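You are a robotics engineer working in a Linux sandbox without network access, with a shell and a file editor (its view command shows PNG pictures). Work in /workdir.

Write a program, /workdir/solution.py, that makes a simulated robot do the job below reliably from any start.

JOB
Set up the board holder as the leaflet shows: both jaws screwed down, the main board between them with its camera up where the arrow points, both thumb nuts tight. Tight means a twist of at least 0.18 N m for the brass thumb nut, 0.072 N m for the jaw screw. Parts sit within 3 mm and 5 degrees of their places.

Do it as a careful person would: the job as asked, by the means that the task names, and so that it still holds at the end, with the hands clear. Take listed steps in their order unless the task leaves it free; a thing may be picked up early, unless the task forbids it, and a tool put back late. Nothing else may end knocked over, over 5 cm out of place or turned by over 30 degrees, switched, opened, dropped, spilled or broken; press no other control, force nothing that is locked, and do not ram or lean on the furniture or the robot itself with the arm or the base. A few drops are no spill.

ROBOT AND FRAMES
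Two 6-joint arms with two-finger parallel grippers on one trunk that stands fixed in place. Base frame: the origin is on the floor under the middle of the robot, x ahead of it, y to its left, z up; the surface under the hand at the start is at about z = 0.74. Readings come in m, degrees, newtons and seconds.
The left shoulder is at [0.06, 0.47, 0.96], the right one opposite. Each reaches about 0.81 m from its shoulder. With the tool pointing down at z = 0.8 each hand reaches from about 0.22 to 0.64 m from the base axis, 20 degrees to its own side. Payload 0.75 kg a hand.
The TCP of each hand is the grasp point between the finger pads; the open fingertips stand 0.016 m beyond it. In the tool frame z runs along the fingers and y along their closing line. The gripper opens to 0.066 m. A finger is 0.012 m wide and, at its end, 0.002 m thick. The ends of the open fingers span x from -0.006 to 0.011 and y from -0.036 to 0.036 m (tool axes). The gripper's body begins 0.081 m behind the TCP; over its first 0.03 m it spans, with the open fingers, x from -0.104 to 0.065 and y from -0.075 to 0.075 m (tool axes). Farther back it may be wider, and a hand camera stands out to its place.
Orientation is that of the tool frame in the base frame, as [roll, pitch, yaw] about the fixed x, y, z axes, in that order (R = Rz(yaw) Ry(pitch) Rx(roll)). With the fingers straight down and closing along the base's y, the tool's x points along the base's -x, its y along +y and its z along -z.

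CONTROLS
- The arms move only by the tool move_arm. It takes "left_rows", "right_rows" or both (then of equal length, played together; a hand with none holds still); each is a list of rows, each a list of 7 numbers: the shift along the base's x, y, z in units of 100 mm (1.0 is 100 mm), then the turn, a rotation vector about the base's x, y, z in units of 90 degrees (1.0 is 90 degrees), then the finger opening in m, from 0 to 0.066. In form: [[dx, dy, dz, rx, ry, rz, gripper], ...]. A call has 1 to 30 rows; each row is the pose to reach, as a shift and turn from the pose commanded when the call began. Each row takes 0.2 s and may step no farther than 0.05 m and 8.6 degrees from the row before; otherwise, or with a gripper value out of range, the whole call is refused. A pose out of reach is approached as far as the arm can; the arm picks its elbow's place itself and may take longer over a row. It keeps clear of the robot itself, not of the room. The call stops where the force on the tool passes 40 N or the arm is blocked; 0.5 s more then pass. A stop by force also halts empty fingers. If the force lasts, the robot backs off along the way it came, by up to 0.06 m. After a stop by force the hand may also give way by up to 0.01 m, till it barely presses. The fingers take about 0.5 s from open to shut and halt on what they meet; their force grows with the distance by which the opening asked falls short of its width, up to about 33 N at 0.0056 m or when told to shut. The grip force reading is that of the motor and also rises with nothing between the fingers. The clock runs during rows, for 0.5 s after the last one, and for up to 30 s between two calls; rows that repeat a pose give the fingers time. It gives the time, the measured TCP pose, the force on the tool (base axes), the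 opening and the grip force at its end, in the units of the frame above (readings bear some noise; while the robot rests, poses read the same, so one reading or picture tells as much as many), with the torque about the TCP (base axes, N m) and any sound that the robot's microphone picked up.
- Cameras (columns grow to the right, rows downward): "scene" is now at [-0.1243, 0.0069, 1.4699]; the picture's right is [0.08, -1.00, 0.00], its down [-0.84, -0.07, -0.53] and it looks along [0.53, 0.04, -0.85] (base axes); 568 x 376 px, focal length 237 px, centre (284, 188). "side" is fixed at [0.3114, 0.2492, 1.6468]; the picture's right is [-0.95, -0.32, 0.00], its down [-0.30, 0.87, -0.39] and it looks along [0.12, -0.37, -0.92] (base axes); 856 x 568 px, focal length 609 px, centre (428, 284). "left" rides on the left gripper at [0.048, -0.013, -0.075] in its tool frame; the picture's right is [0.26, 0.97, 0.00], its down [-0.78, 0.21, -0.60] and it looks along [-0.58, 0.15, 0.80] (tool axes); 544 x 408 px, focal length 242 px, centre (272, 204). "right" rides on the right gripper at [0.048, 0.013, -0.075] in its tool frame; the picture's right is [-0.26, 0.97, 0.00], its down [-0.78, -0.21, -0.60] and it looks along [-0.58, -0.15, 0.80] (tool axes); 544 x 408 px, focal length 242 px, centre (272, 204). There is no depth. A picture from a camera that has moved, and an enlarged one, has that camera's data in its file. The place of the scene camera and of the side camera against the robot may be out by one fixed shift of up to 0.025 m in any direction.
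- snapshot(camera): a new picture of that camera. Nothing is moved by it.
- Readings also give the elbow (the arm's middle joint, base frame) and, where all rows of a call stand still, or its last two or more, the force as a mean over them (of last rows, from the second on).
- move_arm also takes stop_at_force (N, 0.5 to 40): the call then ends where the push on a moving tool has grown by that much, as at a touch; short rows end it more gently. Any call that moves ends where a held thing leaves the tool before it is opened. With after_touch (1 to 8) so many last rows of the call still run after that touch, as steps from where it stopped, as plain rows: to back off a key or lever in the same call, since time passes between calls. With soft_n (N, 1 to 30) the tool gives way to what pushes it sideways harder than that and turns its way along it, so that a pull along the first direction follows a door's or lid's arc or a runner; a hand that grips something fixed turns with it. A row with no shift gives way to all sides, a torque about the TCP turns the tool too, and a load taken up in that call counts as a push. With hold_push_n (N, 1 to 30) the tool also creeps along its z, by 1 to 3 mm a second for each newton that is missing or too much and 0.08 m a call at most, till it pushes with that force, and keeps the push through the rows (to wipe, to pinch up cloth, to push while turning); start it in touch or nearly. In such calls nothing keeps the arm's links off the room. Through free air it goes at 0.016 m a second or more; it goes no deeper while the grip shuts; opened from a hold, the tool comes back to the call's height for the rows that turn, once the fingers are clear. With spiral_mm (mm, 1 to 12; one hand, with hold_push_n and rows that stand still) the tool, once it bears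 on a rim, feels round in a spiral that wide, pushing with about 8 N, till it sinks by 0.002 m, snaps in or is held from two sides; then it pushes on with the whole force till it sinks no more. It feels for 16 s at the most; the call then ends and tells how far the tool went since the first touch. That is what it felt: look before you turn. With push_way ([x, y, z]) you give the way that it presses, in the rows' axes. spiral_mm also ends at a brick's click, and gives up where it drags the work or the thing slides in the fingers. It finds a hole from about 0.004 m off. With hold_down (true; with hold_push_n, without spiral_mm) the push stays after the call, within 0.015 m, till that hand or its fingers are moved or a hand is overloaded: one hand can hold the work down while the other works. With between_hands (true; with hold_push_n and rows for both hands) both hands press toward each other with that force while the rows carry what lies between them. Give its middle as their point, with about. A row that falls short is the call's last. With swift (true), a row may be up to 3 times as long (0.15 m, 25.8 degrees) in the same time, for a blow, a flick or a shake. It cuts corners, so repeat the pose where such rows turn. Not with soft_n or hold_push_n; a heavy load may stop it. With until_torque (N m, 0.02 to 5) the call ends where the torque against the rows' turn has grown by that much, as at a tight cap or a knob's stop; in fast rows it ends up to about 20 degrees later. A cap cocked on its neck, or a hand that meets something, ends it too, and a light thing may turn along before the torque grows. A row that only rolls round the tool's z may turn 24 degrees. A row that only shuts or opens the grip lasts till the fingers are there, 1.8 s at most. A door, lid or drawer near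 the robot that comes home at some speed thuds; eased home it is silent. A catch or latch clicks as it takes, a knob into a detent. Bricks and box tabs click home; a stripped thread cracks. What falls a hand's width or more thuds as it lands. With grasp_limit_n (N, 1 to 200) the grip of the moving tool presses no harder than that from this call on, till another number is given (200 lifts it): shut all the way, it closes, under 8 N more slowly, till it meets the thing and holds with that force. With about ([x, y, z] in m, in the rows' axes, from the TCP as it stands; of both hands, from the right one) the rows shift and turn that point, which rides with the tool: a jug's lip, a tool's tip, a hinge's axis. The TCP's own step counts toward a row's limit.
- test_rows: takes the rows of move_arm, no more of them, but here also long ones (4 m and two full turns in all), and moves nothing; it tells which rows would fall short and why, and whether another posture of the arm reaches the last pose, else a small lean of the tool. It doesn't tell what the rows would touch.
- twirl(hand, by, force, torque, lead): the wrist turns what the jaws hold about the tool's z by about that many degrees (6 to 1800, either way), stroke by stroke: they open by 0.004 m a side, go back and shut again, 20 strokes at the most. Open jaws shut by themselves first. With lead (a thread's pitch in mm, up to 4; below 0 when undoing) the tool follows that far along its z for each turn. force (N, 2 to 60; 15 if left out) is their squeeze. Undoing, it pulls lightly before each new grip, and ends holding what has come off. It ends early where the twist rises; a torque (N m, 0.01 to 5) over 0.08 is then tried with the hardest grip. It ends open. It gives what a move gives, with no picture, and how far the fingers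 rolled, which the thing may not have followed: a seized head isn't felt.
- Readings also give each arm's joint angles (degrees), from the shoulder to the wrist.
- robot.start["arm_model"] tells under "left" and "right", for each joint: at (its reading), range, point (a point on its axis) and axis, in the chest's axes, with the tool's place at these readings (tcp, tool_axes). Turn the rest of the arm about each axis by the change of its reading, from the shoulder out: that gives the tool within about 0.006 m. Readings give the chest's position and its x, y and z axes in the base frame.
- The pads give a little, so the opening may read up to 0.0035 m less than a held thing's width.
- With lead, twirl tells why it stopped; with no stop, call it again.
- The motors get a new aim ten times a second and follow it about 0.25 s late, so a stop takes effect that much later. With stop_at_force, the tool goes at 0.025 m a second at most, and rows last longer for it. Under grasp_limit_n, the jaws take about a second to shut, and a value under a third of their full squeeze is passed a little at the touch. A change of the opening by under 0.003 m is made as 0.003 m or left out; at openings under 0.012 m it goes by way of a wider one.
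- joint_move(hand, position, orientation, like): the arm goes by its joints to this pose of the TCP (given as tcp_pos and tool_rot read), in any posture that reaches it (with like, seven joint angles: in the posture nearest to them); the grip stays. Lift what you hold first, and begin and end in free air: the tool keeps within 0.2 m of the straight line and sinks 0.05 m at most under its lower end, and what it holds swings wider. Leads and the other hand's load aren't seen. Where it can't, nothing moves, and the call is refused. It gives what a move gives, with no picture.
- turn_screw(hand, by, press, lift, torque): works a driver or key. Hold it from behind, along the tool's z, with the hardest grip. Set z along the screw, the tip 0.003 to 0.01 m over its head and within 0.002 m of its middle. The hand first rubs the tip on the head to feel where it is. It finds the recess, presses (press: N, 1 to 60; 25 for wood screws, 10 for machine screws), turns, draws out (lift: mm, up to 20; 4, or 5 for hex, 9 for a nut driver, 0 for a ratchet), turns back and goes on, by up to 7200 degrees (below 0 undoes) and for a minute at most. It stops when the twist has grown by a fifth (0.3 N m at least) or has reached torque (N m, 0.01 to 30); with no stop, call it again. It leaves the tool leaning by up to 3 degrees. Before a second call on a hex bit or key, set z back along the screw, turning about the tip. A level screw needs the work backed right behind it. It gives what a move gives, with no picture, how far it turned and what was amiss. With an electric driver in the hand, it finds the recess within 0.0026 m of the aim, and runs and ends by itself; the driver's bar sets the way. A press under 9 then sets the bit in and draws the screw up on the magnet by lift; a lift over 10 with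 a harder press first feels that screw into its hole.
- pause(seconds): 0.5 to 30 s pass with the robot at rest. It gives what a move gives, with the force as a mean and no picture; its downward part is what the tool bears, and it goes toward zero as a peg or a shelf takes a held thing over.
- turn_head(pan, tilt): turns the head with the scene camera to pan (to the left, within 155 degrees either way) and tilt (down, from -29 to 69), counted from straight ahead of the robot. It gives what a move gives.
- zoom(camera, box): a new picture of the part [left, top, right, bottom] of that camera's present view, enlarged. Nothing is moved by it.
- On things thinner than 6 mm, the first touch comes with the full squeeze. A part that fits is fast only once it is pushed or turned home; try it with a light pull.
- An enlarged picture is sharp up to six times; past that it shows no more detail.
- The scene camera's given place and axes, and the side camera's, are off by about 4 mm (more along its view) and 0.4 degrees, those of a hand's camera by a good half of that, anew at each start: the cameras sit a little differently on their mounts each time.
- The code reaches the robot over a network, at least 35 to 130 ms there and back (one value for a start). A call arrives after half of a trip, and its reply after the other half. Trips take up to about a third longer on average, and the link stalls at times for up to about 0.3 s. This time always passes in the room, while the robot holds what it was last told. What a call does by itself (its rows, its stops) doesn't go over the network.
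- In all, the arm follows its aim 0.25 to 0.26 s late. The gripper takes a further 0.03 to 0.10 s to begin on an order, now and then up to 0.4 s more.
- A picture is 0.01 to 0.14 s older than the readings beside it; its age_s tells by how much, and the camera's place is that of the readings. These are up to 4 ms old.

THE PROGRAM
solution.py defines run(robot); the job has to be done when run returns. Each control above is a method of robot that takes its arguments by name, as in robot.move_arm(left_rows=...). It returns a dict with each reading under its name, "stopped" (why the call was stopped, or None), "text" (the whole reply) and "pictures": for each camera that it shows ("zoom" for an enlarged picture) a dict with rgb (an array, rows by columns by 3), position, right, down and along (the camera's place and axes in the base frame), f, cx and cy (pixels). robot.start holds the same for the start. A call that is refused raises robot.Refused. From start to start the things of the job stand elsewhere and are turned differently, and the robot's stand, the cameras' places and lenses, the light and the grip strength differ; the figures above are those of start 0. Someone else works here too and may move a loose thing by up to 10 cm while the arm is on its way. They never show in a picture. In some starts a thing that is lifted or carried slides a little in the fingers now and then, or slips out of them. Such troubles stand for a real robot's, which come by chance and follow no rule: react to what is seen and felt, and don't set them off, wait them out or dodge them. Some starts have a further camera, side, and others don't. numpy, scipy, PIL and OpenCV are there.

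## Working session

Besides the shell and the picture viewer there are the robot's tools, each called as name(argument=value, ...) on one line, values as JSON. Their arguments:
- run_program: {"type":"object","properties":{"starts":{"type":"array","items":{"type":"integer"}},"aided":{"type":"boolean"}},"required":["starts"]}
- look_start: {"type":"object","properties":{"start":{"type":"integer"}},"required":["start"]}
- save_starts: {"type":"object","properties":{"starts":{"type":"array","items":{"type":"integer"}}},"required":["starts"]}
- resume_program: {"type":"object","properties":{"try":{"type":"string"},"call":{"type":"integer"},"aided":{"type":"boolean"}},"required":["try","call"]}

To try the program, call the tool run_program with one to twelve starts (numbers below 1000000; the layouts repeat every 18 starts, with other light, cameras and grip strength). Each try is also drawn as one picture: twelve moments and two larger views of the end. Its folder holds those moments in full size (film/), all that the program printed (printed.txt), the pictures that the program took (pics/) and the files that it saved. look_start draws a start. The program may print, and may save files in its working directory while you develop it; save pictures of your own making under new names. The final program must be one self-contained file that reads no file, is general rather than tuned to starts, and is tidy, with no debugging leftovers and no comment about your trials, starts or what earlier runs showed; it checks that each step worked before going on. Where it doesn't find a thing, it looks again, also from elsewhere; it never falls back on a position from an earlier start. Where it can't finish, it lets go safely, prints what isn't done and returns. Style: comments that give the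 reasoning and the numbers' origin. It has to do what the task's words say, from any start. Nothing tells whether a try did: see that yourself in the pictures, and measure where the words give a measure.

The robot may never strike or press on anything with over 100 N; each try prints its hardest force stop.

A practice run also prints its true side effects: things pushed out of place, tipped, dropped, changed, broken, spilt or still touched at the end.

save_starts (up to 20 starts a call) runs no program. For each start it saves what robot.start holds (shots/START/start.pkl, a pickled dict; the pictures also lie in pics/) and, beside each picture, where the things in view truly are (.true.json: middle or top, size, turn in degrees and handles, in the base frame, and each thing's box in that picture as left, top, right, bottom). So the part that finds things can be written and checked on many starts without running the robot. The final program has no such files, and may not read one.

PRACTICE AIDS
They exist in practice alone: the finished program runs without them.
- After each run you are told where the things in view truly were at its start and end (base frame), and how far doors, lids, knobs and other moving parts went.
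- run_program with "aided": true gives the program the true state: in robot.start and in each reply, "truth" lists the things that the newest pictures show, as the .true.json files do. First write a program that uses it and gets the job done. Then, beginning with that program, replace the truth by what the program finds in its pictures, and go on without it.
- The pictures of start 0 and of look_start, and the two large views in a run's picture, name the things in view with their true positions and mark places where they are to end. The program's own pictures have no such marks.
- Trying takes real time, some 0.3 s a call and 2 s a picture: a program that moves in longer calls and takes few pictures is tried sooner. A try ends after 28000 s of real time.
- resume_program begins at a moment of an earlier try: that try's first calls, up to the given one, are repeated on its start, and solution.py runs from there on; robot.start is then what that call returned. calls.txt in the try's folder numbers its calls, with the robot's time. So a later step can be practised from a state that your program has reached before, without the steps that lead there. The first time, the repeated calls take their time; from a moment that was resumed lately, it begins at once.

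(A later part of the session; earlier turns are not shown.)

```bash
cd /workdir && cat src/g_plan.py
```

```text
# ----------------------------------------------------------------------------------------------
# Planning: which arm takes a part how, so that both ends of its way are in reach and clear
# ----------------------------------------------------------------------------------------------

CARRY = 60.0   # parts travel this high: just over the studs, so that one that slips out falls little
NEAREST = 176.0, 805.0   # test_rows: the robot keeps its grippers ahead of this x, less so above this z
HEADINGS = rad(np.arange(-180, 180, 15))
LEANS = rad([0, 10, 20, 28, 35, 41, 47, -15, -28, -36, -43])


def pinch_pose(x, y, low, high, heading, lean):
    """The tool pose with the fingers' lowest corner at the height low, and with the middle of what
    they cover from there up to high at x, y."""
    R = posture(0, lean)
    root, tip = finger_corners(1, 0, -10), finger_corners(1, 0, TIP[2])
    path = np.array([root[0], tip[0], tip[1], root[1]]) @ R.T
    edge = np.vstack([np.linspace(a, b, 50) for a, b in zip(path, path[1:])])
    bottom = edge[:, 2].min()
    covered = edge[edge[:, 2] < bottom + 0.7 * (high - low), 0]
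    return flat(x, y, low, heading) @ frame(R, (-(covered.min() + covered.max()) / 2, 0, -bottom))


class Grasp:
    """The tool's pose on a part, the part's width there, the opening to come in with, and a cost."""

    def __init__(self, pose, width, opening, cost=0.0):
        self.pose, self.width, self.opening, self.cost = pose, width, opening, cost


@functools.lru_cache(None)
def grasps(shape):
    quarters = [(k * np.pi / 2, k % 2) for k in range(4)]
    if shape is JAW:
        # By its upper half, to stay over the rails. Reach is gained by taking it off its middle, and
        # at a pinch by rolling the hand 5 degrees, which sets the tips 3 higher and 3 lower.
        ways = [(0, 0, 0), *itertools.product([*LEANS[1:], *rad([51, 55])], (0, 10, 18, 24), (0,)),
                *itertools.product(rad([47, 51, 55]), (18, 24), (-5, 5))]
        return [Grasp(frame(exp(UP * heading) @ exp([rad(roll), 0, 0]), UP * (6 - abs(roll) / 4))
                      @ pinch_pose(-back * np.sign(lean), 0, 0, JAW_HIGH - 6, 0, lean),
                      60 - 2 * odd, OPEN, (back / 20) ** 4 + back / 40 - 0.3 * odd + 2 * abs(roll))
                for heading, odd in quarters for lean, back, roll in ways]
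    if shape is BOARD:   # by its camera block, since the sheet is too thin to pinch off the mat
        return [Grasp(pinch_pose(30, 0, 1, 4.2, heading, lean), 16, 26 - 2 * odd, 0.8 * odd + (lean / 0.6) ** 2)
                for heading, odd in quarters for lean in LEANS]
    if shape is NUT:
        return [Grasp(pinch_pose(0, 0, 5, NUT_HIGH, 0, lean), 2 * NUT_R, 40) for lean in LEANS]
    if shape is DRIVER:
        def across(along, heading, lean, roll, past):
            pose = frame(exp([rad(roll), 0, 0]) @ posture(heading, rad(lean)), carry(laid(0, 0, 0), UP * along))
            return inv(laid(0, 0, 0)) @ pose @ shift(*UP * past - TIP)

        # The first hold is the one to work with: 40 degrees off its axis is the least that keeps the gripper
        # off the mat, and the camera still sees the tip. The rest only carry it. Close to the trunk the hand
        # has to roll away from that, and closer still there is only room to take the shaft.
        tilts = [*itertools.product((-20, 0, 20, 38), (0,)), *itertools.product((0, 25), (-30, -20, 20, 30))]
        return ([Grasp(frame(posture(0, rad(40)), UP * 65) @ shift(*UP * 12 - TIP), 34.5, 50)]
                + [Grasp(across(73, heading, lean, roll, 10 - abs(roll) / 5), 35, 45, abs(roll) / 15)
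                   for lean, roll in tilts for heading in (0, np.pi)]
                + [Grasp(across(30, heading, lean, roll, 3), 6, 21, 4)
                   for heading, lean in ((0, 18), (np.pi, -5)) for roll in (-34, -24, 24, 34)])
    ways = [Grasp(frame(posture(0, lean), UP * (SHANK + 1.5)) @ shift(*UP * 4 - TIP), 2 * HEAD_R, 19) for lean in LEANS]
    # One that lies has to be taken at a slant, from behind its head, if it is to be set upright. The
    # other holds only serve to lay it down where that can be done: by the head, by its two ends, or by
    # the shank, which the pads swing round if they close on it askew.
    down, head = lying(0, 0, 0), SHANK + 1.5
    for along, width, opening, headings, leans in (
            (head, 2 * HEAD_R, 19, [180], (0, 20, 34, 38, 42, 46)), (head, 2 * HEAD_R, 19, [0], (0, 20, 38)),
            (11, SHANK + HEAD, 32, [-90, 90], (0, 30, 46, 53)), (7, 2 * SHANK_R, 15, [0, 180], (-15, 0, 15, 46, 53)),
            (7, 2 * SHANK_R, 32, [-140, -40, 40, 140], (30, 46, 53))):
        for heading, lean in itertools.product(rad(headings), rad(leans)):
            pose = pinch_pose(carry(down, UP * along)[0], 0, TABLE + 0.2, TABLE + min(width, 2 * HEAD_R), heading, lean)
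            ways.append(Grasp(inv(down) @ pose, width, opening, 1.0 * (lean < 0.5) + 6.0 * (opening > 30)))
    return ways


def aliases(shape, pose):
    """The poses that a round part might as well be said to have."""
    if shape not in (NUT, SCREW, DRIVER):
        return [pose]
    if tilt_of(pose) < 0.5:
        return [flat(*pose[:3, 3], heading) for heading in HEADINGS]
    axis = pose[:3, 2]
    level = unit(np.cross(UP, axis))
    return [frame(np.c_[np.cross(k * level, axis), k * level, axis], pose[:3, 3]) for k in (1, -1)]


class Seat:
    """Where a part is to go. Its point meets the mouth of the seat so far (entry) over its final
    pose. The mouth belongs to the guide; a seat on the mat has none. If need be, a screw may be let go
    well inside its hole: it slides down the rest (slack) by itself."""

    def __init__(self, shape, pose, guide=None, entry=0.0, point=(0, 0, 0), cost=0.0):
        self.pose, self.guide, self.entry, self.point, self.cost = pose, guide, entry, np.array(point, float), cost
        self.slack = 6.0 if shape is SCREW and guide else 0.0
        self.poses = aliases(shape, lifted(pose, self.slack))


class Planner(Surveyor):
    mishaps = ()   # the arm and the pose of each failed try at the present step

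    def room(self, T, opening, but=None):
        """How near the fingers, and how near the rest of the gripper, come to anything."""
        solids = gripper(round(opening))
        fingers, body = solids[0:3:2], solids[1:4:2] + solids[4:]
        tips, floor = lowest(fingers, T), TABLE
        if but in self.loose and norm((but.pose - T)[:2, 3]) < 90:   # where it seems sunk into the mat, so is the mat
            floor = np.clip(lowest(but.shape.solids, but.pose), TABLE - 4, TABLE)
        near, far = 6.0 if tips > floor - 0.5 else 0.0, min(20.0, lowest(body, T) - floor)
        for thing in self.obstacles(but):
            if far > 0:
                beside = [s for s in thing.shape.solids if carry(thing.pose, s.points)[:, 2].max() > tips + 0.5]
                near = clearance(fingers, T, beside, thing.pose, near)
                far = clearance(body, T, thing.shape.solids, thing.pose, far)
        return near, far

    def effort(self, arm, T, opening, thing, quick=False):
        """What it costs to work at T: strain, lean, a grazing view of the fingertips, a posture
        that has failed here before, and little room."""
        q = arm.outline(T)
        cost = arm.strain(q)
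        if cost < np.inf:
            sight = deg(np.arcsin(unit(carry(T, arm.eye[:3, 3]) - carry(T, TIP))[2]))
            cost += 0.2 * arm.strain(arm.outline(lifted(T, CARRY))) + (1 + T[2, 2]) * 4 + short(sight, 40, 16)
            if thing.shape is SCREW and carry(T, TIP)[2] > TABLE + 12:
                # Seen from straight above, its head hides its tip; seen side on, its swing doesn't show.
                # And a wrist that is nearly straight can't shift it without cocking it in its hole.
                cost += short(90 - sight, 22, 6) + short(sight, 20, 3) + short(deg(q[4]), 34, 5)
            cost += sum(2.5 for failed, F in self.mishaps if failed is arm and norm((F - T)[:2, 3]) < 60
                        and np.trace(F[:3, :3].T @ T[:3, :3]) > 1 + 2 * np.cos(rad(25)))
        if cost < np.inf and T[0, 3] < NEAREST[0] + 230:   # the robot goes by its own readings here
            x, _, z = carry(arm.chain(q)[0], np.vstack([solid.points for solid in gripper(round(opening))])).T
            ahead = (x - NEAREST[0] + np.maximum(z - NEAREST[1], 0) / 2).min()
            cost += np.inf if ahead < 0 else short(ahead, 34, 10)
        if cost < np.inf and not quick:
            near, far = self.room(T, opening, thing)
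            near = 6.0 if thing.shape is BOARD else near   # these fingers stay within its outline
            cost += np.inf if near < 0.7 or far < 3 else short(near, 5, 2) + short(far, 16, 5)
        return cost

    def cheapest(self, arm, grasp, thing, poses, extras=0.0, quick=False):
        """The least cost of having a part at one of these poses in this grasp, and which pose that is."""
        extras, best = np.broadcast_to(extras, len(poses)), (np.inf, 0)
        rough = extras + [self.effort(arm, pose @ grasp.pose, grasp.opening, thing, True) for pose in poses]
        for k in np.argsort(rough):
            if rough[k] >= best[0]:
                break
            cost = rough[k] if quick else extras[k] + self.effort(arm, poses[k] @ grasp.pose, grasp.opening, thing)
            best = min(best, (cost, k))
        return best

    def options(self, thing, poses, among=None, quick=False):
        """That for each arm and grasp that can have the part there."""
        ways = {key: self.cheapest(*key, thing, poses, quick=quick)
                for key in among or [(arm, grasp) for arm in self.arms for grasp in grasps(thing.shape)]}
        return {key: way for key, way in ways.items() if way[0] < np.inf}

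    @staticmethod
    def pair(take, put):
        """The cheapest way from one table of options to another: cost, arm, grasp and alias."""
        return min([(take[key][0] + put[key][0] + key[1].cost, *key, take[key][1]) for key in take if key in put],
                   key=lambda way: way[0], default=(np.inf, None, None, 0))

    def way_in(self, arm, seat, among=None):
        """The best way to seat the part as it sits in the fingers: its cost, the seat's pose that it
        goes by, and the part's. That may tilt a little, since the part can swing between the pads
        and rights itself once it is let go; on the mat a screw may even be left to topple."""
        thing, ways = arm.held, []
        step = rad((2.0, 4.0, 7.0, 30.0)[2 * (seat.guide is None) + (thing.shape is SCREW)])
        for pose in among or seat.poses:
            for k in np.arange(-3, 3.1, 0.25 if thing.shape is DRIVER else 1):
                tilted = swung(pose, (pose @ inv(arm.hold))[:3, 1] * k * step, carry(pose, seat.point))
                rise = 0.0 if seat.guide else TABLE - lowest(thing.shape.solids, tilted)
                ways.append((2.0 * k * k, pose, lifted(tilted, rise)))
        extras, poses, tilted = zip(*ways)
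        cost, k = self.cheapest(arm, Grasp(inv(arm.hold), arm.width, arm.opening), thing, tilted, extras)
        return cost, poses[k], lifted(tilted[k], -seat.slack)

    def spots(self, thing, apart):
        """Places on the mat with room for a part, those first that lie between the arms."""
        radius, found = thing.shape.solids[0].radius, []
        mat = cv2.erode(self.chart.mat, disc(max(radius + 5, 30)))
        solids = [(s, inv(other.pose)) for other in self.obstacles(thing) for s in other.shape.solids]
        for xy in corners(np.arange(250, 620, 10), np.arange(-260, 261, 10), (TABLE + 2,)):
            free = min(s.distance(carry(back, xy)) for s, back in solids) - radius
            if mat[Chart.cells(xy[:2])] and free > 0:
                found.append((norm(xy[:2] - (400, 0)) - 8 * min(free, 30), xy[:2]))
        spots = []
        for _, xy in sorted(found, key=lambda entry: entry[0]):
            if all(norm(xy - other) > apart for other in spots):
                spots.append(xy)
        return spots[:round((180 / apart) ** 2)]

    def halts(self, thing):
        """Seats at which a part may be put down to be taken anew, by the other hand if need be."""
        shape, seats = thing.shape, []
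        rest = {SCREW: lying, DRIVER: laid}.get(shape, lambda x, y, yaw: flat(x, y, TABLE, yaw))
        solids = shape.solids[:3 if shape is DRIVER else 1]
        for x, y in self.spots(thing, 28 if shape is DRIVER else 42):   # its slanting hold fits in few places
            for yaw in {NUT: (0,), DRIVER: HEADINGS}.get(shape, HEADINGS[::2]):
                pose = rest(x, y, yaw)
                free = min(clearance(solids, pose, other.shape.solids, other.pose, 25)
                           for other in self.obstacles(thing))
                seats += [Seat(shape, pose, cost=3 + 2 * (shape is SCREW) + short(free, 25, 12))] * bool(free > 8)
        for jaw in self.fitted if shape is SCREW else ():
            if jaw.shape is JAW and not self.screw_in(jaw, thing):
                seats.append(self.hole(jaw, 3))
        return seats

    def screw_in(self, jaw, but=None):
        mouth = carry(jaw.pose, (HOLE_X - JAW_X, 0, JAW_HIGH))
        return any(thing.shape is SCREW and norm(thing.middle - mouth) < 12 for thing in self.obstacles(but))

    def hole(self, jaw, cost=0.0):
        """A screw slides down its hole till its tip is 0.8 into the plate."""
        x = np.sign((inv(self.holder.pose) @ jaw.pose)[0, 3]) * HOLE_X
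        return Seat(SCREW, self.holder.pose @ shift(x, 0, PLATE - 0.8), jaw, JAW_HIGH + 0.8, cost=cost)

    def plan(self, things, seat):
        """The part to take and the first leg of its way to the seat: arm, grasp, alias and seat."""
        ways, further = [], 30 if any(arm.held for arm in self.arms) else 80   # what a second halt is taken to cost
        for thing in things:
            work = grasps(thing.shape)[0]   # only the driver is ever in hand already, and then in this hold
            take = ({(arm, work): (0.0, 0) for arm in self.arms if arm.held}
                    or self.options(thing, aliases(thing.shape, thing.pose)))
            put = ({(arm, work): self.stance(arm, thing, inv(work.pose), seat) for arm in self.arms}
                   if thing.shape is DRIVER and seat.guide else self.options(thing, seat.poses))
            cost, *leg = self.pair(take, put)
            ways.append((cost, thing, *leg, seat, take, {key: way for key, way in put.items() if way[0] < np.inf}))
        for _, thing, *_, take, put in list(ways) if min(way[0] for way in ways) > 7 else ():
            def through(halt, quick):
                there = self.options(thing, halt.poses, {**take, **put}, quick)
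                cost, *leg = self.pair(take, there)
                return cost + halt.cost + min(self.pair(there, put)[0], further), thing, *leg, halt
            halts = sorted(self.halts(thing) if put else [], key=lambda halt: through(halt, True)[0])
            for count, halt in enumerate(halts):   # the quick costs are the least that the full ones can be
                best = min(way[0] for way in ways)
                if count > 40 + len(halts) / 8 or through(halt, True)[0] >= best:
                    break
                if best > further or self.options(thing, halt.poses, put):
                    ways.append(through(halt, False))
        best = min(ways, key=lambda way: way[0])
        if best[0] == np.inf:
            self.doubts += [thing.middle for thing in things] * 2
            raise Trouble("no hand can take it there")
        self.note("plan", best[0], best[2].side, best[3].width, best[5] is seat)
        return best[1:6]

    def arcs(self, arm, thing, pose, opening, step, lengths):
        """The cost, length and first and last heading of each clockwise arc, so many steps long, through
        which the arm can take the hand; pose gives the hand's pose for a heading."""
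        headings = rad(np.arange(360, 0, -step))
        poses = [pose(heading) for heading in headings]
        costs = np.array([self.effort(arm, T, opening, thing) for T in poses] * 2)
        rolls = np.array([arm.outline(T)[5] if cost < np.inf else 0 for T, cost in zip(poses, costs)] * 2)
        for first, heading in enumerate(headings):
            for length in lengths:
                run = slice(first, first + length + 1)
                if costs[run].max() < np.inf and np.abs(np.diff(rolls[run])).max() < 1:
                    yield (costs[run].mean() + costs[run].max()) / 2, length, heading, heading - rad(length * step)

    def sweep(self, thing, low, high, opening):
        """The arm, lean and falling headings for turning a part: half a turn if the arm allows it.
        A leaning hand has to swing round the part, which makes for shorter strokes."""
        ways = [(cost + 30 / length, arm, lean, *ends) for arm in self.arms for lean in LEANS
                for cost, length, *ends in self.arcs(arm, thing, functools.partial(
                    pinch_pose, *thing.pose[:2, 3], low, high, lean=lean), opening, 10, range(3, 19))]
        if not ways:
            raise Trouble("no hand can turn it")
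        best = min(ways, key=lambda way: way[0])
        self.note("sweep", best[0], best[1].side, deg(best[2:]))
        return best[1:]

    def stance(self, arm, driver, hold, seat):
        """The cost of working the driver in this hold, its pose at each heading, and the first and
        last heading. Its blades fit once in a quarter turn, so a stroke has to be longer than that.
        To that end it may tilt a little: away from the shoulder, to keep the wrist bent, or toward
        it, for reach, and then the more (flare) the farther the hand has swung to the side."""
        tip, ways = seat.pose[:3, 3], [(np.inf, None, 0.0, 0.0)]
        across, bearing = unit(np.cross(tip - arm.shoulder, UP)), np.arctan2(*(tip - arm.shoulder)[1::-1])
        for tilt, flare in rad([(0, 0), (-4, 0), (4, 0), (-7, 0), (7, 0), (10, 0), (0, 8), (0, 16), (3, 12), (3, 20)]):
            def pose(heading, tilt=tilt, flare=flare):
                angle = tilt + flare * (1 - np.cos(heading - bearing))
                return frame(exp(across * angle), tip) @ flat(0, 0, 0, heading)

            for cost, length, *ends in self.arcs(arm, driver, lambda h: pose(h) @ inv(hold), 36, 5, range(16, 25)):
                tilts = deg([tilt_of(pose(heading)) for heading in np.linspace(*ends, 5)])
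                cost += np.mean((tilts / 4) ** 2 + (tilts / 7) ** 4) + (24 - length) ** 2 / 3 + 25 * (length < 20)
                ways.append((cost, pose, *ends))
        return min(ways, key=lambda way: way[0])

    def route(self, arm, T):
        """Joint angles from here to T, with the shoulder raised on the way as far as is needed."""
        def room(q):
            hand = arm.truly(q)[0]
            loads = [(gripper(round(arm.grip if arm.held is None else arm.width)), hand)]
            loads += [(arm.held.shape.solids, hand @ arm.hold)] if arm.held else []
            return min([lowest(solids, pose) - TABLE for solids, pose in loads]
                       + [clearance(solids, pose, thing.shape.solids, thing.pose, ample + 3)
                          for solids, pose in loads for thing in self.obstacles(arm.held)])

        # The hand sags up to 14 mm from its way where the wrist turns far, as it does to set the driver upright.
        start, end, ample = arm.q, arm.joints(T), 30.0 if arm.held and arm.held.shape is DRIVER else 13.0
        need = min(room(start), room(end), ample + 3) - 3
        along = np.linspace(0, 1, int(np.max(deg(np.abs(end - start)) / (4, 4, 4, 7, 7, 7))) + 3)[1:]
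        along = (along + (1 - np.cos(np.pi * along)) / 2) / 2   # gently off and gently to rest
        for lift in rad([0, 4, 8, 11, 14, 22, 32]):
            path = start + np.outer(along, end - start)
            path[:, 1] -= lift * np.sin(np.pi * along) ** 2 / np.maximum(np.sin(np.pi * along), 1e-9) ** 1.3
            if all(room(q) >= need for q in path):
                return list(path)
        raise Trouble("the %s arm finds no free way" % arm.side)

    def note(self, *words, **more):
        pass
```

```bash
cd /workdir && cat src/f_survey.py
```

```text
# ----------------------------------------------------------------------------------------------
# The survey: coloured patches in a view from above, each checked by fitting its shape
# ----------------------------------------------------------------------------------------------

AREA = (150.0, 950.0), (-560.0, 480.0)   # the bench in front of the robot, in x and y
CELL = 2.0                               # mm a pixel of the chart
LEAFLET_LEAN, LEAFLET_HIGH = rad(25), 310.0
COUNT = {JAW: 2, SCREW: 2, BOARD: 1, NUT: 2, BLOCK: 1, DRIVER: 1}
LYING = np.arctan((HEAD_R - SHANK_R) / SHANK)   # a lying screw rests on its head's rim and its tip


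def disc(mm):
    return cv2.getStructuringElement(cv2.MORPH_ELLIPSE, (2 * round(mm / CELL) + 1,) * 2)


def opened(mask, mm):
    return cv2.morphologyEx(mask.astype(np.uint8), cv2.MORPH_OPEN, disc(mm)) > 0


def prism(xy, high):
    s = Shape()
    hull = np.float32([xy - 1, xy + 1, xy + (1, -1)]).reshape(-1, 2)
    s.solids.append(Solid([[*p, z] for p in cv2.boxPoints(cv2.minAreaRect(hull)) for z in (TABLE, TABLE + high)]))
    return Thing(s, np.eye(4))


def cast(eye, points, z):
    """Where points appear on the level z to an eye."""
    return eye[:2] + (points[:, :2] - eye[:2]) * (eye[2] - z) / np.maximum(eye[2] - points[:, 2:], 30)


def lying(x, y, toward, z=TABLE + 3.7):
    """The pose of a screw that lies with its middle at x, y and its head toward this bearing."""
    return flat(x, y, z, toward) @ frame(exp([0, np.pi / 2 - LYING, 0])) @ shift(z=-(SHANK + HEAD) / 2)


def laid(x, y, toward):
    """The same for the driver and the middle of its handle. It rests with its tip 6.7 degrees down."""
    return flat(x, y, TABLE + 16.3, toward) @ frame(exp([0, rad(83.3), 0])) @ shift(*-DRIVER.solids[0].middle)


class Chart:
    """A picture redrawn as from straight above. Its colours are counted against the grey mat's,
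    fitted as a smooth surface, so that neither the light nor the camera's colour cast matters."""

    def __init__(self, view):
        self.view, self.level, self.covers = view, TABLE + 6, []
        x, y = np.meshgrid(*(np.arange(*ends, CELL) for ends in AREA))
        P = carry(inv(view.camera), np.stack([x, y, 0 * x + self.level], -1))
        self.open = view.shows(P.reshape(-1, 3)).reshape(x.shape)
        shade = np.log(view.colour(view.pixel(P)) + 8)
        u, v = (x - 500) / 400, y / 400
        terms = np.stack([u ** 0, u, v, u * u, u * v, v * v], -1)
        mat = np.median(shade[self.open & (np.abs(x - 460) < 130) & (np.abs(y + 30) < 330)], 0) + 0 * shade
        for near in (0.16, 0.12, 0.1, 0.1):
            bare = self.largest(self.open & (norm(shade - mat, axis=-1) < near * np.sqrt(3))
                                & (np.ptp(shade - mat, axis=-1) < 0.1))
            mat = terms @ np.linalg.lstsq(terms[bare][::7], shade[bare][::7], rcond=None)[0]
        self.mat = np.zeros(x.shape, np.uint8)
        cv2.fillConvexPoly(self.mat, cv2.convexHull(np.argwhere(bare)[:, ::-1].astype(np.int32)), 1)
        ratio, inside = np.exp(shade - mat), cv2.erode(self.mat, disc(4)) > 0
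        r, g, b = np.moveaxis(ratio / ratio.sum(-1, keepdims=True), -1, 0)
        self.light = light = ratio.mean(-1).astype(np.float32)
        self.gold = (r - b > 0.2) & (g - b > 0.1) & (cv2.dilate(self.mat, disc(60)) > 0)
        self.blue, self.green, self.red, self.white, self.dark = (mask & inside for mask in (
            b - r > 0.2, (2 * g - r - b > 0.13) & (g > b), (r - g > 0.2) & (g - b < 0.1),
            (light > 1.08) & (np.abs(r - b) < 0.1), light < 0.62))
        self.glint = np.abs(light - cv2.medianBlur(cv2.medianBlur(light, 5), 5)) * inside

    @staticmethod
    def largest(mask):
        _, labels, stats, _ = cv2.connectedComponentsWithStats(opened(mask, 4).astype(np.uint8))
        if len(stats) < 2:
            raise Trouble("the mat isn't in view")
        return labels == 1 + stats[1:, cv2.CC_STAT_AREA].argmax()

    @staticmethod
    def cells(xy):
        """The rows and columns of points of the chart."""
        return tuple(((xy - [AREA[0][0], AREA[1][0]]) / CELL).round().astype(np.int32).T[::-1])

    def patches(self, mask, least, most, close=0.0, upon=()):
        """The x, y of the pixels of each patch with an area in this range, the largest first. What
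        known things cover is left out, but for those that a part may lie upon."""
        for thing, covered in self.covers:
            mask = mask if thing in upon else mask & ~covered
        mask = cv2.morphologyEx((mask & self.open).astype(np.uint8), cv2.MORPH_CLOSE, disc(close))
        _, labels, stats, _ = cv2.connectedComponentsWithStats(mask)
        areas = stats[:, cv2.CC_STAT_AREA] * CELL ** 2
        return [np.argwhere(labels == k)[:, ::-1] * CELL + [AREA[0][0], AREA[1][0]]
                for k in np.argsort(-areas) if k and least < areas[k] < most]

    def raised(self, xy, z):
        """Where points of the chart truly are if they lie at the height z."""
        eye = self.view.camera[:3, 3]
        return eye[:2] + (xy - eye[:2]) * (eye[2] - z) / (eye[2] - self.level)

    def cover(self, thing, margin):
        """Takes what a known thing hides out of the search."""
        mask = np.zeros(self.open.shape, np.uint8)
        for solid in thing.shape.solids:
            xy = cast(self.view.camera[:3, 3], carry(thing.pose, solid.points), self.level)
            cv2.fillConvexPoly(mask, cv2.convexHull(np.column_stack(self.cells(xy)[::-1])), 1)
        self.covers.append((thing, cv2.dilate(mask, disc(margin)) > 0))


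def extent(xy):
    """The middle of a patch and the bearing of its long sides."""
    box = cv2.boxPoints(cv2.minAreaRect(xy.astype(np.float32)))
    along = max(box[1] - box[0], box[2] - box[1], key=norm)
    return box.mean(0), np.arctan2(along[1], along[0])


class Surveyor(Bench):
    def __init__(self, robot):
        super().__init__(robot)
        self.leaflet = self.chart = None
        self.before = {}   # for each shape, the head's chart from before such a part was first lifted
        self.origins = {}   # and where that part lay
        self.doubts = []   # where finds have come to nothing in the present step

    def trusted(self, thing):
        return sum(norm(thing.middle - point) < 15 for point in self.doubts) < 2

    def overview(self, pan, tilt):
        self.call("turn_head", pan=pan, tilt=tilt)
        self.head = self.shoot("scene", None)
        return Chart(self.picture(None, np.array([450, -40, TABLE]), 700))

    def find_holder(self, chart):
        """The holder is the dark plate with an orange arrow on it. Its fit also tells how far the
        head's camera is off in height; its place then defines the frame that all else goes by."""
        around = cv2.blur(chart.dark.astype(np.float32), (30, 30)) > 0.5
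        for xy in chart.patches(chart.gold & around, 120, 700):
            x, y = chart.raised(xy.mean(0), TABLE + PLATE)
            holder, view = Thing(HOLDER, None), self.picture(None, np.array([x, y, TABLE]), 220)
            guesses = [flat(x, y, TABLE, yaw) for yaw in rad(np.arange(0, 360, 10))]
            seen = self.recognise(view, holder, guesses, (10, 10, 15), (0.007, 0.007, 0.1))
            if seen.good:
                self.head_shift = shift(z=TABLE - seen.place[2, 3]) @ self.head_shift
                self.holder = Thing(HOLDER, flat(*seen.place[:2, 3], TABLE, yaw_of(seen.place)))
                return True
        return False

    def find_leaflet(self, chart):
        """The leaflet is the big white patch behind the holder; its near edge stands on the bench."""
        for xy in chart.patches(opened(chart.white, 2), 1e4, 1e6, 6):
            hull = cv2.approxPolyDP(cv2.convexHull(xy.astype(np.float32)), 6, True)[:, 0]
            a, b = max(zip(hull, np.roll(hull, -1, 0)), key=lambda e: e[0][1] - e[1][1] - abs(e[0][0] - e[1][0]))
            a, b = chart.raised(np.array([a, b]), TABLE)
            if norm(a - b) > 150 and abs((a + b)[1] / 2 - self.holder.pose[1, 3]) < 250:
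                s, half = Shape(), norm(a - b) / 2 + 5
                back, top = LEAFLET_HIGH * np.sin(LEAFLET_LEAN), LEAFLET_HIGH * np.cos(LEAFLET_LEAN)
                profile = (-3, 0), (back, top), (back + 40, 0)
                s.solids.append(Solid([[x, y, z] for x, z in profile for y in (-half, half)]))
                self.leaflet = Thing(s, flat(*(a + b) / 2, TABLE, np.arctan2(b[0] - a[0], a[1] - b[1])))
                return True
        return False

    def silhouette(self, view, thing, span):
        """Seeks a lying screw within span mm. Its edges hardly show against the grey, but it is
        rough with thread and highlights where the mat and its shadows are smooth."""
        middle, eye = carry(thing.pose, UP * (SHANK + HEAD) / 2), view.camera[:3, 3]
        cell = max(0.3, 0.8 * norm(middle - eye) / view.f)
        n, steps = round(20 / cell), np.arange(-span - 20, span + 20, cell)
        x, y = np.meshgrid(middle[0] + steps, middle[1] + steps)
        P = carry(inv(view.camera), np.stack([x, y, 0 * x + middle[2]], -1))
        shown = view.shows(P.reshape(-1, 3), self.hiders(view, thing)).reshape(x.shape)
        shown = cv2.erode(shown.astype(np.uint8), np.ones((5, 5))) > 0
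        light = np.log(view.colour(view.pixel(P)).sum(-1) + 60)
        levels = np.clip((light - 4.5) * 110, 0, 255).astype(np.uint8)
        # Of the two measures, the median's is blind to straight edges and the mean's to broad patches.
        detail = np.minimum(*(cv2.GaussianBlur(np.abs(rest), (0, 0), 0.8) for rest in (
            light - cv2.GaussianBlur(light, (0, 0), 1.0), (levels - 1.0 * cv2.medianBlur(levels, 7)) / 110)))
        grain = 2 * np.median(detail)
        detail = cv2.morphologyEx(detail, cv2.MORPH_CLOSE, np.ones((5, 5)))
        rough = np.float32((np.clip((detail - grain - 0.003) / (grain + 0.004), 0, 1) - 0.5) * shown)
        fits = []
        for yaw in rad(np.arange(0, 360, 5)):
            inside = np.zeros((2 * n + 1,) * 2, np.uint8)
            for solid in SCREW.solids:
                xy = cast(eye, carry(lying(*middle[:2], yaw, middle[2]), solid.points), middle[2]) - middle[:2]
                cv2.fillConvexPoly(inside, cv2.convexHull(np.int32(xy / cell + n + 0.5)), 1)
            inside = cv2.dilate(inside, np.ones((3, 3)))
            around = cv2.dilate(inside, disc(3 * CELL / cell))
            _, score, _, (column, row) = cv2.minMaxLoc(
                cv2.matchTemplate(rough, np.float32((4.0 * inside - 2.0 * around) / around.sum()), cv2.TM_CCORR))
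            fits.append(Fit(lying(x[0, column + n], y[row + n, 0], yaw, middle[2]), share=score))
        seen = max(fits, key=lambda seen: seen.share)
        seen.view, seen.place, seen.good = view, seen.pose, seen.share > 0.6
        return seen

    @staticmethod
    def guesses(shape, chart, xy):
        """Poses to start a fit from, for a patch; and by how many mm and radians they may be off."""
        middle, bearing = extent(xy)
        x, y = chart.raised(middle, TABLE + {SCREW: 4, DRIVER: 17}.get(shape, shape.solids[0].middle[2]))
        round_about, level = rad(np.arange(0, 360, 15)), ((5, 5, 2), (0.01, 0.01, 0.15))
        if shape is JAW:
            return [flat(x, y, TABLE, yaw) for yaw in round_about], *level
        if shape is DRIVER:   # the patch takes in its collar and some shadow
            return [laid(x, y, yaw) @ shift(z=z) for yaw in rad(np.arange(0, 360, 9)) for z in (5, 11)], *level
        if shape is BOARD:   # flat on the mat, on its rest, or propped up against that
            poses = []
            for yaw in bearing + rad([0, 90, 180, 270]):
                # Its shields' glare may leave no green but that round its camera, at its front end.
                length, width = np.ptp(xy @ exp(UP * yaw)[:2, :2], axis=0)
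                poses += [flat(*chart.raised(middle, TABLE + z), TABLE + z, yaw)
                          @ frame(exp([rad(roll), 0, 0]), (min(0, length / 2 - 50), 0, 0))
                          for z, roll in ((0, 0), (REST_HIGH, 0), (7, 17), (7, -17)) if width < max(60, length)]
            return poses, (6, 6, 4), (0.15,) * 3
        if shape is SCREW:
            return [lying(x, y, bearing)], *level
        return [flat(x + dx, y, TABLE, bearing + yaw) for dx in (-5, 0, 5)
                for yaw in ((-0.15, 0, 0.15) if shape is BLOCK else (0,))], *level

    def tumbles(self, shape, chart, xy):
        """The same for a part that has fallen on or against the holder."""
        middle, centre = extent(xy)[0], shape.solids[0].middle
        half = {SCREW: 3.7, DRIVER: 17}.get(shape, centre[2])
        for z in np.arange(TABLE + DECK + 12, TABLE + half, -1):   # along the ray till it would rest on something
            point = np.r_[chart.raised(middle, z), z]
            if any(solid.distance(carry(inv(thing.pose), point)) < half
                   for thing in [self.holder, *self.fitted] for solid in thing.shape.solids[:1]):
                break
        if shape is SCREW:   # lying there, or else standing in a hole close by
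            holes = [self.holder.pose @ shift(x, 0, PLATE - 0.8) for x in (-HOLE_X, HOLE_X)]
            close = [hole for hole in holes if norm((hole[:3, 3] - point)[:2]) < 15]
            return [lying(*point[:2], 0, z + 0.5), *close], 1, 0.02
        yaws = (0,) if shape is NUT else rad(np.arange(0, 360, 15))
        tilts = np.vstack([ring(0, 0, 0, rad(tilt), n) for tilt, n in ((0, 1), (15, 5), (32, 8))])
        rest = laid(0, 0, 0)[:3, :3] if shape is DRIVER else np.eye(3)
        poses = [frame(exp(tilt) @ exp(UP * yaw) @ rest, point) @ shift(*-centre) for yaw in yaws for tilt in tilts]
        return poses, 6, (0.2,) * 3

    def identify(self, chart, shape, patches, wanted, fallen):
        """Looks closely at each patch; the best fits join the loose things."""
        found = []
        for xy in patches if wanted > 0 else ():
            guesses, mm, turn = (self.tumbles if fallen else self.guesses)(shape, chart, xy)
            thing = Thing(shape, guesses[0], self.holder if fallen else None)
            view = self.picture(chart.view.arm, thing.middle, 150)
            seen = self.recognise(view, thing, guesses[-1:] if shape is SCREW else guesses, mm, turn)
            if shape is SCREW and not (seen.good and tilt_of(seen.place) < 0.2):
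                seen = self.silhouette(view, thing, 8)
            thing.pose = seen.place if fallen else self.grounded(seen, shape)
            filled = self.holes(view, thing) if shape is BLOCK else []
            if seen.share > 0.6 and filled is not None:
                found.append((seen.share, thing, filled))
        for _, thing, filled in sorted(found, key=lambda entry: -entry[0]):
            if wanted and all(norm(thing.middle - other.middle) > 8 for other in self.loose if other.shape is shape):
                self.loose += [thing] + [Thing(SCREW, thing.pose @ shift(x, 0, BLOCK_SEAT), thing) for x in filled]
                chart.cover(thing, 3)
                wanted -= self.trusted(thing)

    @staticmethod
    def grounded(seen, shape):
        """A fit is least sure of the distance: a part on the mat is slid along the line of sight till
        it touches the mat. Only the board may lie higher, on its rest."""
        ray = seen.place[:3, 3] - seen.view.camera[:3, 3]
        low = lowest(shape.solids, seen.place) - TABLE
        floor = REST_HIGH * (shape is BOARD and low > REST_HIGH / 2 and tilt_of(seen.place) < 0.07)
        return shift(*ray * (floor - low) / ray[2]) @ seen.place

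    @staticmethod
    def holes(view, block):
        """Which of the block's holes have a screw; None if it has no holes, as the board's rest."""
        def light(x, z):
            P = np.vstack([ring(x, 0, z, r) for r in (0.7, 2, 3.3)])
            return view.colour(view.pixel(carry(inv(view.camera) @ block.pose, P))[None]).sum(-1)
        white, places = np.median(light(0, BLOCK_HIGH)), (-BLOCK_X, BLOCK_X)
        if all(light(x, BLOCK_HIGH).min() < 0.7 * white for x in places):
            return [x for x in places if (light(x, BLOCK_SEAT + SHANK + HEAD) < 0.8 * white).mean() > 0.2]

    def search(self, chart, shape, fallen=False):
        """Looks for the missing parts of a shape among the patches of their colour and size (in mm2)."""
        upon = [thing for thing in [self.holder, *self.fitted] if thing.shape is not shape] * fallen
        if shape is SCREW:   # a lying one: anything small that stands out from the mat, or is new on the holder
            if fallen and norm(gap(chart.view.camera, self.before[SCREW].view.camera)[3:]) > rad(2):
                return
            odd = np.abs(chart.light - self.before[SCREW].light) if fallen else chart.glint
            patches = [xy for xy in chart.patches(odd > 0.09, 16, 500, 4, upon) if np.ptp(xy, axis=0).max() < 36]
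            patches.sort(key=lambda xy: -odd[chart.cells(xy)].sum())
        elif shape is DRIVER:   # its handle is red and black and thick; the trunk may hide half of it
            patches = [xy for xy in chart.patches(opened(chart.red | chart.dark, 6), 400, 6000, 4, upon[1:])
                       if chart.red[chart.cells(xy)].any()]
        else:   # the board's green is cut up by its shields, so wider gaps are closed
            looks = {JAW: (chart.blue, 1200, 6000, 6), NUT: (chart.gold, 250, 1500, 2),
                     BOARD: (chart.green, 1000, 7000, 18), BLOCK: (chart.white, 900, 4500, 6)}
            patches = chart.patches(*looks[shape], upon)
        missing = COUNT[shape] - sum(thing.shape is shape and self.trusted(thing) for thing in self.fitted + self.loose)
        self.identify(chart, shape, patches[:4], missing, fallen)

    def survey(self, chart, wanted):
        """Finds the loose parts anew, and what else lies about."""
        self.loose = [thing for thing in self.loose if self.mounted(thing) and self.trusted(thing)]
        self.clutter, self.chart = [self.leaflet], chart
        for thing in self.things:
            chart.cover(thing, 3)
        for shape in (JAW, NUT, BOARD, BLOCK) + (DRIVER,) * (wanted is DRIVER):
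            self.search(chart, shape)
        # Unless it is wanted, the driver is only in the way: a handle 34 thick with a bright shaft.
        thick = opened(chart.red | chart.dark, 6)
        for xy in chart.patches(chart.red | chart.dark | (chart.glint > 0.12), 400, 6000, 4):
            cells, xy = chart.cells(xy), chart.raised(xy, TABLE + 17)
            if chart.red[cells].any() and thick[cells].any():
                self.clutter += [prism(xy[thick[cells]], 34), prism(xy, 19)]
        self.clutter += [prism(xy, 11) for xy in chart.patches(chart.white, 150, 3000, 4)]
        for thing in self.clutter:
            chart.cover(thing, 3)
        self.search(chart, SCREW)
```

```bash
cd /workdir && cat src/e_bench.py; cat /tmp/f161b.py; cat runs/143_start161/printed.txt
```

```text
# ----------------------------------------------------------------------------------------------
# The bench: what lies where, and looking at it
# ----------------------------------------------------------------------------------------------

AGREE = 0.68   # share of a shape's edges that must show; a right fit has 0.75 to 1, a wrong one 0.5


class Thing:
    def __init__(self, shape, pose, base=None):
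        self.shape, self.pose, self.base = shape, pose, base   # base: the thing that it stands in

    @property
    def middle(self):
        return carry(self.pose, self.shape.solids[0].middle)


TRUNK = Thing(trunk_shape(), np.eye(4))


def reaches(view, mm, distance):
    """Shrinking searches, in pixels, that begin with so many mm at this distance."""
    first = max(4.0, mm * view.f / distance)
    return np.geomspace(first, 2, int(np.log2(first)) + 2).round()


def zoom_box(lens, P, size):
    """The box of a picture that holds so many mm round P (camera axes); None for all of it."""
    scale = np.clip(lens.size[1] / lens.f * P[2] / size, 1, 6)
    half = lens.size / scale / 2
    middle = np.clip(lens.pixel(P), half, lens.size - half)
    return np.r_[middle - half, middle + half].round().astype(int).tolist() if scale > 1.15 else None


class Bench:
    def __init__(self, robot):
        self.robot, self.holder = robot, None
        self.fitted, self.loose, self.clutter = [], [], []   # on the holder; to be fetched; in the way
        self.arms = [Arm(self, side) for side in ("left", "right")]
        self.head, self.head_shift = None, np.eye(4)

    @property
    def things(self):
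        return [self.holder] * bool(self.holder) + self.fitted + self.loose + self.clutter

    def fitted_at(self, shape, end):
        """The part of a shape that is fitted at this end of the holder, if any."""
        for thing in self.fitted:
            if thing.shape is shape and end * (inv(self.holder.pose) @ thing.pose)[0, 3] > 0:
                return thing
        return None

    def obstacles(self, but):
        return [thing for thing in self.things + [TRUNK] if thing is not but]

    def mounted(self, thing):
        return thing.base in [self.holder, *self.fitted]

    def call(self, control, **arguments):
        try:
            reply = getattr(self.robot, control)(**arguments)
        except self.robot.Refused as refusal:
            raise Trouble("a call was refused: %s" % refusal) from None
        for arm in self.arms if "left_tcp_pos" in reply else ():
            arm.read(reply)
        return reply

    def shoot(self, camera, box):
        if box is None:
            return View(self.call("snapshot", camera=camera)["pictures"][camera])
        return View(self.call("zoom", camera=camera, box=box)["pictures"]["zoom"])

    def picture(self, arm, point=None, size=0.0):
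        """What a hand's camera sees (or without arm, the head's), enlarged round the point."""
        if arm is None:
            P = carry(inv(self.head_shift @ self.head.told), point)
            view = self.shoot("scene", zoom_box(self.head, P, size))
            view.told = self.head_shift @ view.told
            return view
        view = self.shoot(arm.side, None if point is None else
                          zoom_box(arm.lens, carry(inv(arm.pose @ arm.eye), point), size))
        view.arm = arm
        view.blockers = [(solid, inv(arm.eye), 0.5) for solid in gripper(round(arm.width))[:4]]
        return view

    def hiders(self, view, but):
        back = inv(view.camera)
        return [(solid, back @ thing.pose, 1.2) for thing in [TRUNK, self.holder, *self.fitted, *self.loose]
                if thing and thing is not but for solid in thing.shape.solids]

    def register(self, view, span=0):
        """Fits the holder in a hand's picture and teaches the arm by it. Tells whether it fitted."""
        arm, place = view.arm, self.holder.pose
        guess, hiders = inv(view.camera) @ place, self.hiders(view, self.holder)
        H = np.kron(np.eye(2), view.camera[:3, :3].T) @ arm.sensitivity(place[:3, 3])
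        prior = guess, np.linalg.inv(4 * H @ arm.P @ H.T)
        if span:
            seen = seek(view, HOLDER, guess, span, prior, hiders)
        else:
            seen = fit(view, HOLDER, guess, reaches(view, 3.0, 110), prior, hiders)
        good = seen.share > AGREE and seen.count > (50 if span else 25)
        if good:
            arm.learn(seen, place)
        return good

    def match(self, view, thing, mm, turn, wide=0.0, axes=None, pose=None):
        """Fits a thing that lies within about so many mm and radians, along and about these axes,
        of where it is thought to be; with wide, it is first sought that many mm around."""
        back, pose = inv(view.camera), thing.pose if pose is None else pose
        guess, hiders = back @ pose, self.hiders(view, thing)
        axes = back @ (shift(*pose[:3, 3]) if axes is None else axes)
        lever = about(guess[:3, 3], axes[:3, 3])
        prior, distance = (guess, lever.T @ spread(mm, turn, axes[:3, :3]) @ lever), max(guess[2, 3], 60)
        if wide:
            seen = seek(view, thing.shape, guess, min(120, wide * view.f / distance), prior, hiders)
        else:
            seen = fit(view, thing.shape, guess, reaches(view, 1.5 * np.max(mm), distance), prior, hiders)
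        seen.view, seen.place, seen.good = view, view.camera @ seen.pose, seen.share > AGREE and seen.count > 20
        return seen

    def relocate(self, thing, pose):
        """Moves a thing, and with it what stands in it."""
        for other in self.loose:
            if other.base is thing:
                other.pose = pose @ inv(thing.pose) @ other.pose
        thing.pose = pose

    def recognise(self, view, thing, guesses, mm, turn, axes=None):
        """The best fit from several guesses at a thing's pose."""
        return max((self.match(view, thing, mm, turn, axes=axes, pose=guess) for guess in guesses), key=Fit.worth)
exec(open('/workdir/dev.py').read())
P='/workdir/runs/143_start161/pics/'
H=flat(535,23,TABLE,-np.pi/2)
class B(Surveyor):
    def __init__(s): s.holder=None;s.fitted=[];s.loose=[];s.clutter=[];s.doubts=[]
b=B();b.holder=Thing(HOLDER,H);b.fitted=[Thing(JAW,H@flat(e*JAW_X,0,PLATE,np.pi*(e<0))) for e in (1,-1)]
ims=[]
for a,z in (('280_left','281_zoom'),('283_left','284_zoom'),('307_right','308_zoom'),('324_right','325_zoom')):
    v=View(loadpic(P+a+'.png'));w=View(loadpic(P+z+'.png'))
    best=max((seek(v,HOLDER,inv(v.told)@shift(dx,0,dz)@H,60,None,b.hiders(v,b.holder)) for dx in (-10,0,10) for dz in (-10,0,10)),key=lambda s:s.count)
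    w.told=H@inv(best.pose)
    due=H@shift(88,0,PLATE-.8);t=Thing(SCREW,due)
    print(a,round(best.share,2),best.count,'dist',norm(w.told[:3,3]-due[:3,3]).round(),'f',round(w.f))
    gs=[swung(lifted(due,z),tilt,carry(due,UP*k)) for z in (0,1.5) for k in (0,) for tilt in np.vstack([ring(0,0,0,rad(3),6),ring(0,0,0,rad(6),10)])]
    ss=[b.match(w,t,.7,.04,pose=g) for g in gs]
    s=max(ss,key=Fit.worth);print('  ',round(s.share,2),s.count,G6(s.place,due),'head',(carry(s.place,UP*20)-carry(due,UP*20)).round(1),sum(x.share>.68 for x in ss),len(ss))
    j=b.match(w,b.fitted[0],.7,(*LEVEL,.02));print('   jaw',round(j.share,2),G6(j.place,b.fitted[0].pose))
    s=max(ss,key=Fit.worth);u=w.pixel(carry(inv(w.told)@due,UP*18))
    ims.append(draw(w,[(SCREW,s.pose,b.hiders(w,t))],2,(u[0]-90,u[1]-90,u[0]+90,u[1]+90)))
sheet(ims,4)
The screw: it isn't to be seen in its place.
The screw: it isn't where it was.
The screw: it isn't where it was.
The screw: it slipped out of the fingers.
A jaw has come off its place and is fitted again.
The screw: it isn't where it was.
The screw: no hand can take it there.
The screw: no loose screw is to be had.
The screw: no hand can take it there.
The screw: no loose screw is to be had.
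The screw: no hand can take it there.
The screw: no loose screw is to be had.
The screw: no hand can take it there.
The screw: no loose screw is to be had.
The screw: no hand can take it there.
The screw: no loose screw is to be had.
The screw: no hand can take it there.
The screw: no loose screw is to be had.
The screw: no hand can take it there.
Giving up, as the screw can't be done.
Not done: screw, screw, driver, driver, driver, board, thumb nut, thumb nut.
```

```bash
cd /workdir && sed -n 1,40p src/c_parts.py; grep -n "def pinch" -A22 src/d_arm.py; grep -n "def swung" -A5 src/a_geom.py; cat dev.py | head -70
```

```text
# ----------------------------------------------------------------------------------------------
# The parts and the gripper, measured in close-ups. Each part stands on its own z = 0.
# ----------------------------------------------------------------------------------------------

TABLE = 740.0                  # height of the bench, from the task
PLATE, JAW_HIGH = 13.8, 12.0   # top of the holder's plate; thickness of a jaw
STUD_X, STUD_TOP, HOLE_X = 60.0, 41.0, 88.0
JAW_X = 69.0                   # a seated jaw's middle; its holes lie 9 inward and 19 outward of that
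DECK = PLATE + JAW_HIGH        # what the board, the nuts and the screws' heads come to lie on
BRACKET = 4.0                  # height of the jaws' brackets
NUT_R, NUT_HIGH, NUT_START = 14.0, 13.0, 33.0   # it slides down its stud that far before it bites
SHANK, HEAD, SHANK_R, HEAD_R = 18.0, 4.0, 2.5, 4.5
BLOCK_HIGH, BLOCK_X, BLOCK_SEAT = 16.0, 18.0, 4.4   # the screws' tips stand that high in their block
REST_HIGH = 11.0               # a white block that the board may lie on or lean against
TIP = np.array([2.5, 0.0, 16.0])   # midway between the fingertips, in the tool frame


def holder_shape():
    """The bolted base, with x along its arrow."""
    s = Shape("holder")
    s.solids.append(Solid(corners((-104, 104), (-45, 45), (0, PLATE))))
    for k in (1, -1):
        side, end = np.array([0, k, 0]), np.array([k, 0, 0])
        # The plate's far edge counts only from over 33 degrees up; lower, the rail hides it.
        for y, z, *edge in ((44.9, PLATE, side, DARK, unit(UP + 0.65 * side), side),
                            (44.9, 0, side - UP, DARK, side), (36.65, 17.8, side, LIGHT),
                            (32.4, 17.8, -side, LIGHT, UP, -side)):
            s.line((-97, k * y, z), (97, k * y, z), *edge, n=50)
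        for y0, y1 in ((-45, -14), (14, 45)):
            s.line((k * 103.9, y0, PLATE), (k * 103.9, y1, PLATE), end, DARK, UP, end)
            s.line((k * 103.9, y0, 0), (k * 103.9, y1, 0), end - UP, DARK, end)
        s.solids.append(Solid(corners((-100, 100), (k * 32, k * 36.6), (PLATE, 17.8))))
        s.circle(k * HOLE_X, 0, PLATE, 2.72, DARK)
        s.post(k * STUD_X, 0, 3, PLATE + 2, STUD_TOP - 2, LIGHT, 8)
        s.circle(k * STUD_X, 0, STUD_TOP, 2, ANY, 10)
        s.box(sorted((k * 103, k * 126)), (-12, 12), (0, 3), DARK, crease=None, foot=False, inset=2)
        s.circle(k * 116, 0, 6.4, 4.55, LIGHT)
    s.patch([(-13.6, -4.6), (0, -4.6), (0, -11), (13.85, 0), (0, 11), (0, 4.6), (-13.6, 4.6)], 14.1, WARM)
    s.patch([(82, -44.5), (98.7, -40.9), (82, -37.3)], 14.1, WARM)
    return s
212:    def pinch(self, grip, **options):
213-        """Only the fingers move; such a row lasts till they are there."""
214-        return self.send([self.goal + self.lag], grip, **options)
215-
216-    def ease(self):
217-        """Takes the push away, so that the hand doesn't spring when it lets go."""
218-        self.send([self.q], None)
219-        self.goal, self.lag = self.q, 0 * self.lag
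220-
221-    def follow(self, poses, grips=None, pressing=False, **options):
222-        return self.drive([self.joints(T) for T in poses], grips, pressing, **options)
223-
224-    def go(self, *stations, grip=None, pressing=False, **options):
225-        poses = [self.truly(self.goal)[0] if pressing else self.pose]
226-        for T in stations:
227-            poses += between(poses[-1], T)
228-        return self.follow(poses[1:], grip, pressing, **options)
229-
230-    def levers(self, point):
231-        """How each joint moves a point of the tool, with the last one undoing the forearm's roll; and
232-        how far the point goes aside with each mm that the shoulder alone lifts it."""
233-        T, J = self.truly(self.q)
234-        J = (about(T[:3, 3], carry(T, point)) @ J)[:3]
85:def swung(T, turn, point):
86-    """T turned by a rotation vector about a point, both in the outer axes."""
87-    return frame(exp(turn), point) @ shift(*-np.asarray(point)) @ T
88-
89-
90-def gap(A, B):
"""loads the source parts for offline work"""
import glob,pickle,sys,os,time,json
for _f in sorted(glob.glob('/workdir/src/[a-y]_*.py')): exec(compile(open(_f).read(),_f,'exec'))
from PIL import Image
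np.set_printoptions(precision=2,suppress=True,linewidth=200)
def draw(view,items,sc=1,crop=None,text=''):
    im=cv2.resize(np.clip(view.rgb,0,255).astype(np.uint8),None,fx=sc,fy=sc,interpolation=cv2.INTER_CUBIC)
    for it in items:
        shape,pose=it[:2];others=it[2] if len(it)>2 else ()
        gr=max(1,shape.rough*view.f/norm(pose[:3,3]));fd=find_edges(view,shape,pose,round(2*gr),others)
        if fd is None: continue
        off=misfit(view,pose,fd)[0]
        for u,o in zip(view.pixel(carry(pose,fd[0][:,:3])),off):
            cv2.circle(im,tuple(((u*sc-.5)*16).astype(int)),14,(0,255,0) if abs(o)<gr else (255,0,0),-1,cv2.LINE_AA,4)
    if crop is not None: im=im[int(crop[1]*sc):int(crop[3]*sc),int(crop[0]*sc):int(crop[2]*sc)].copy()
    cv2.putText(im,text,(4,14),0,.5,(255,0,255),1)
    return im
def sheet(ims,cols,out='/tmp/a.png'):
    h=max(i.shape[0] for i in ims);w=max(i.shape[1] for i in ims)
    M=np.zeros((h*((len(ims)+cols-1)//cols),w*cols,3),np.uint8)
    for k,i in enumerate(ims): M[k//cols*h:k//cols*h+i.shape[0],k%cols*w:k%cols*w+i.shape[1]]=i
    Image.fromarray(M).save(out)
def loadpic(path):
    p=json.load(open(path[:-4]+'.json'));p={k:np.array(v) if isinstance(v,list) else v for k,v in p.items()}
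    p['rgb']=np.array(Image.open(path).convert('RGB'));return p
def rectify(view,pose,xs,ys,z,res):
    X,Y=np.meshgrid(np.arange(xs[0],xs[1],1/res),np.arange(ys[1],ys[0],-1/res))
    return np.clip(view.colour(view.pixel(carry(pose,np.stack([X,Y,X*0+z],-1)))),0,255).astype(np.uint8)
LAY={0:(486,-28),1:(387,-78),2:(387,-78),9:(387,-78),3:(536,25),5:(536,25),17:(536,25),4:(537,-127),6:(436,22),7:(536,-78),14:(536,-78),8:(437,-78),10:(437,-28),11:(586,-78),15:(586,-78),12:(486,-77),13:(536,-28),16:(486,73)}
def P6(T): return np.r_[T[:3,3],deg(yaw_of(T)),deg(tilt_of(T))].round(1)
def G6(A,B): return (gap(A,B)*[1,1,1,57.3,57.3,57.3]).round(2)
def tip_at(p,heading,lean):
    R=posture(heading,lean);return frame(R,np.asarray(p)-R@TIP)
def txt(r): return [l for l in r['text'].split('\n') if not l.startswith(('left','right','clock','chest','head'))]
def HL(T):
    y=T[:3,1];h=np.arctan2(-y[0],y[1]);return '(h%d l%d)'%(deg(h),deg(np.arctan2(T[:3,2]@[np.cos(h),np.sin(h),0],-T[2,2])))
def dump(path,obj,robot):
    names={id(v):k for k,v in globals().items() if isinstance(v,(Shape,type)) and getattr(v,'__module__','')==Shape.__module__}
    names[id(robot)]='robot'
    class P(pickle.Pickler):
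        def persistent_id(s,o): return ('view',0,o.f,o.c,o.told,o.size) if isinstance(o,View) else names.get(id(o))
    with open(path,'wb') as f: P(f).dump(obj)
def undump(path,robot=None):
    class U(pickle.Unpickler):
        def persistent_load(s,n):
            if isinstance(n,tuple):
                v=View.__new__(View);v.f,v.c,v.told,v.size=n[2:];v.arm=None;v.blockers=[];v.rgb=None;return v
            return robot if n=='robot' else globals()[n]
    return U(open(path,'rb')).load()
```

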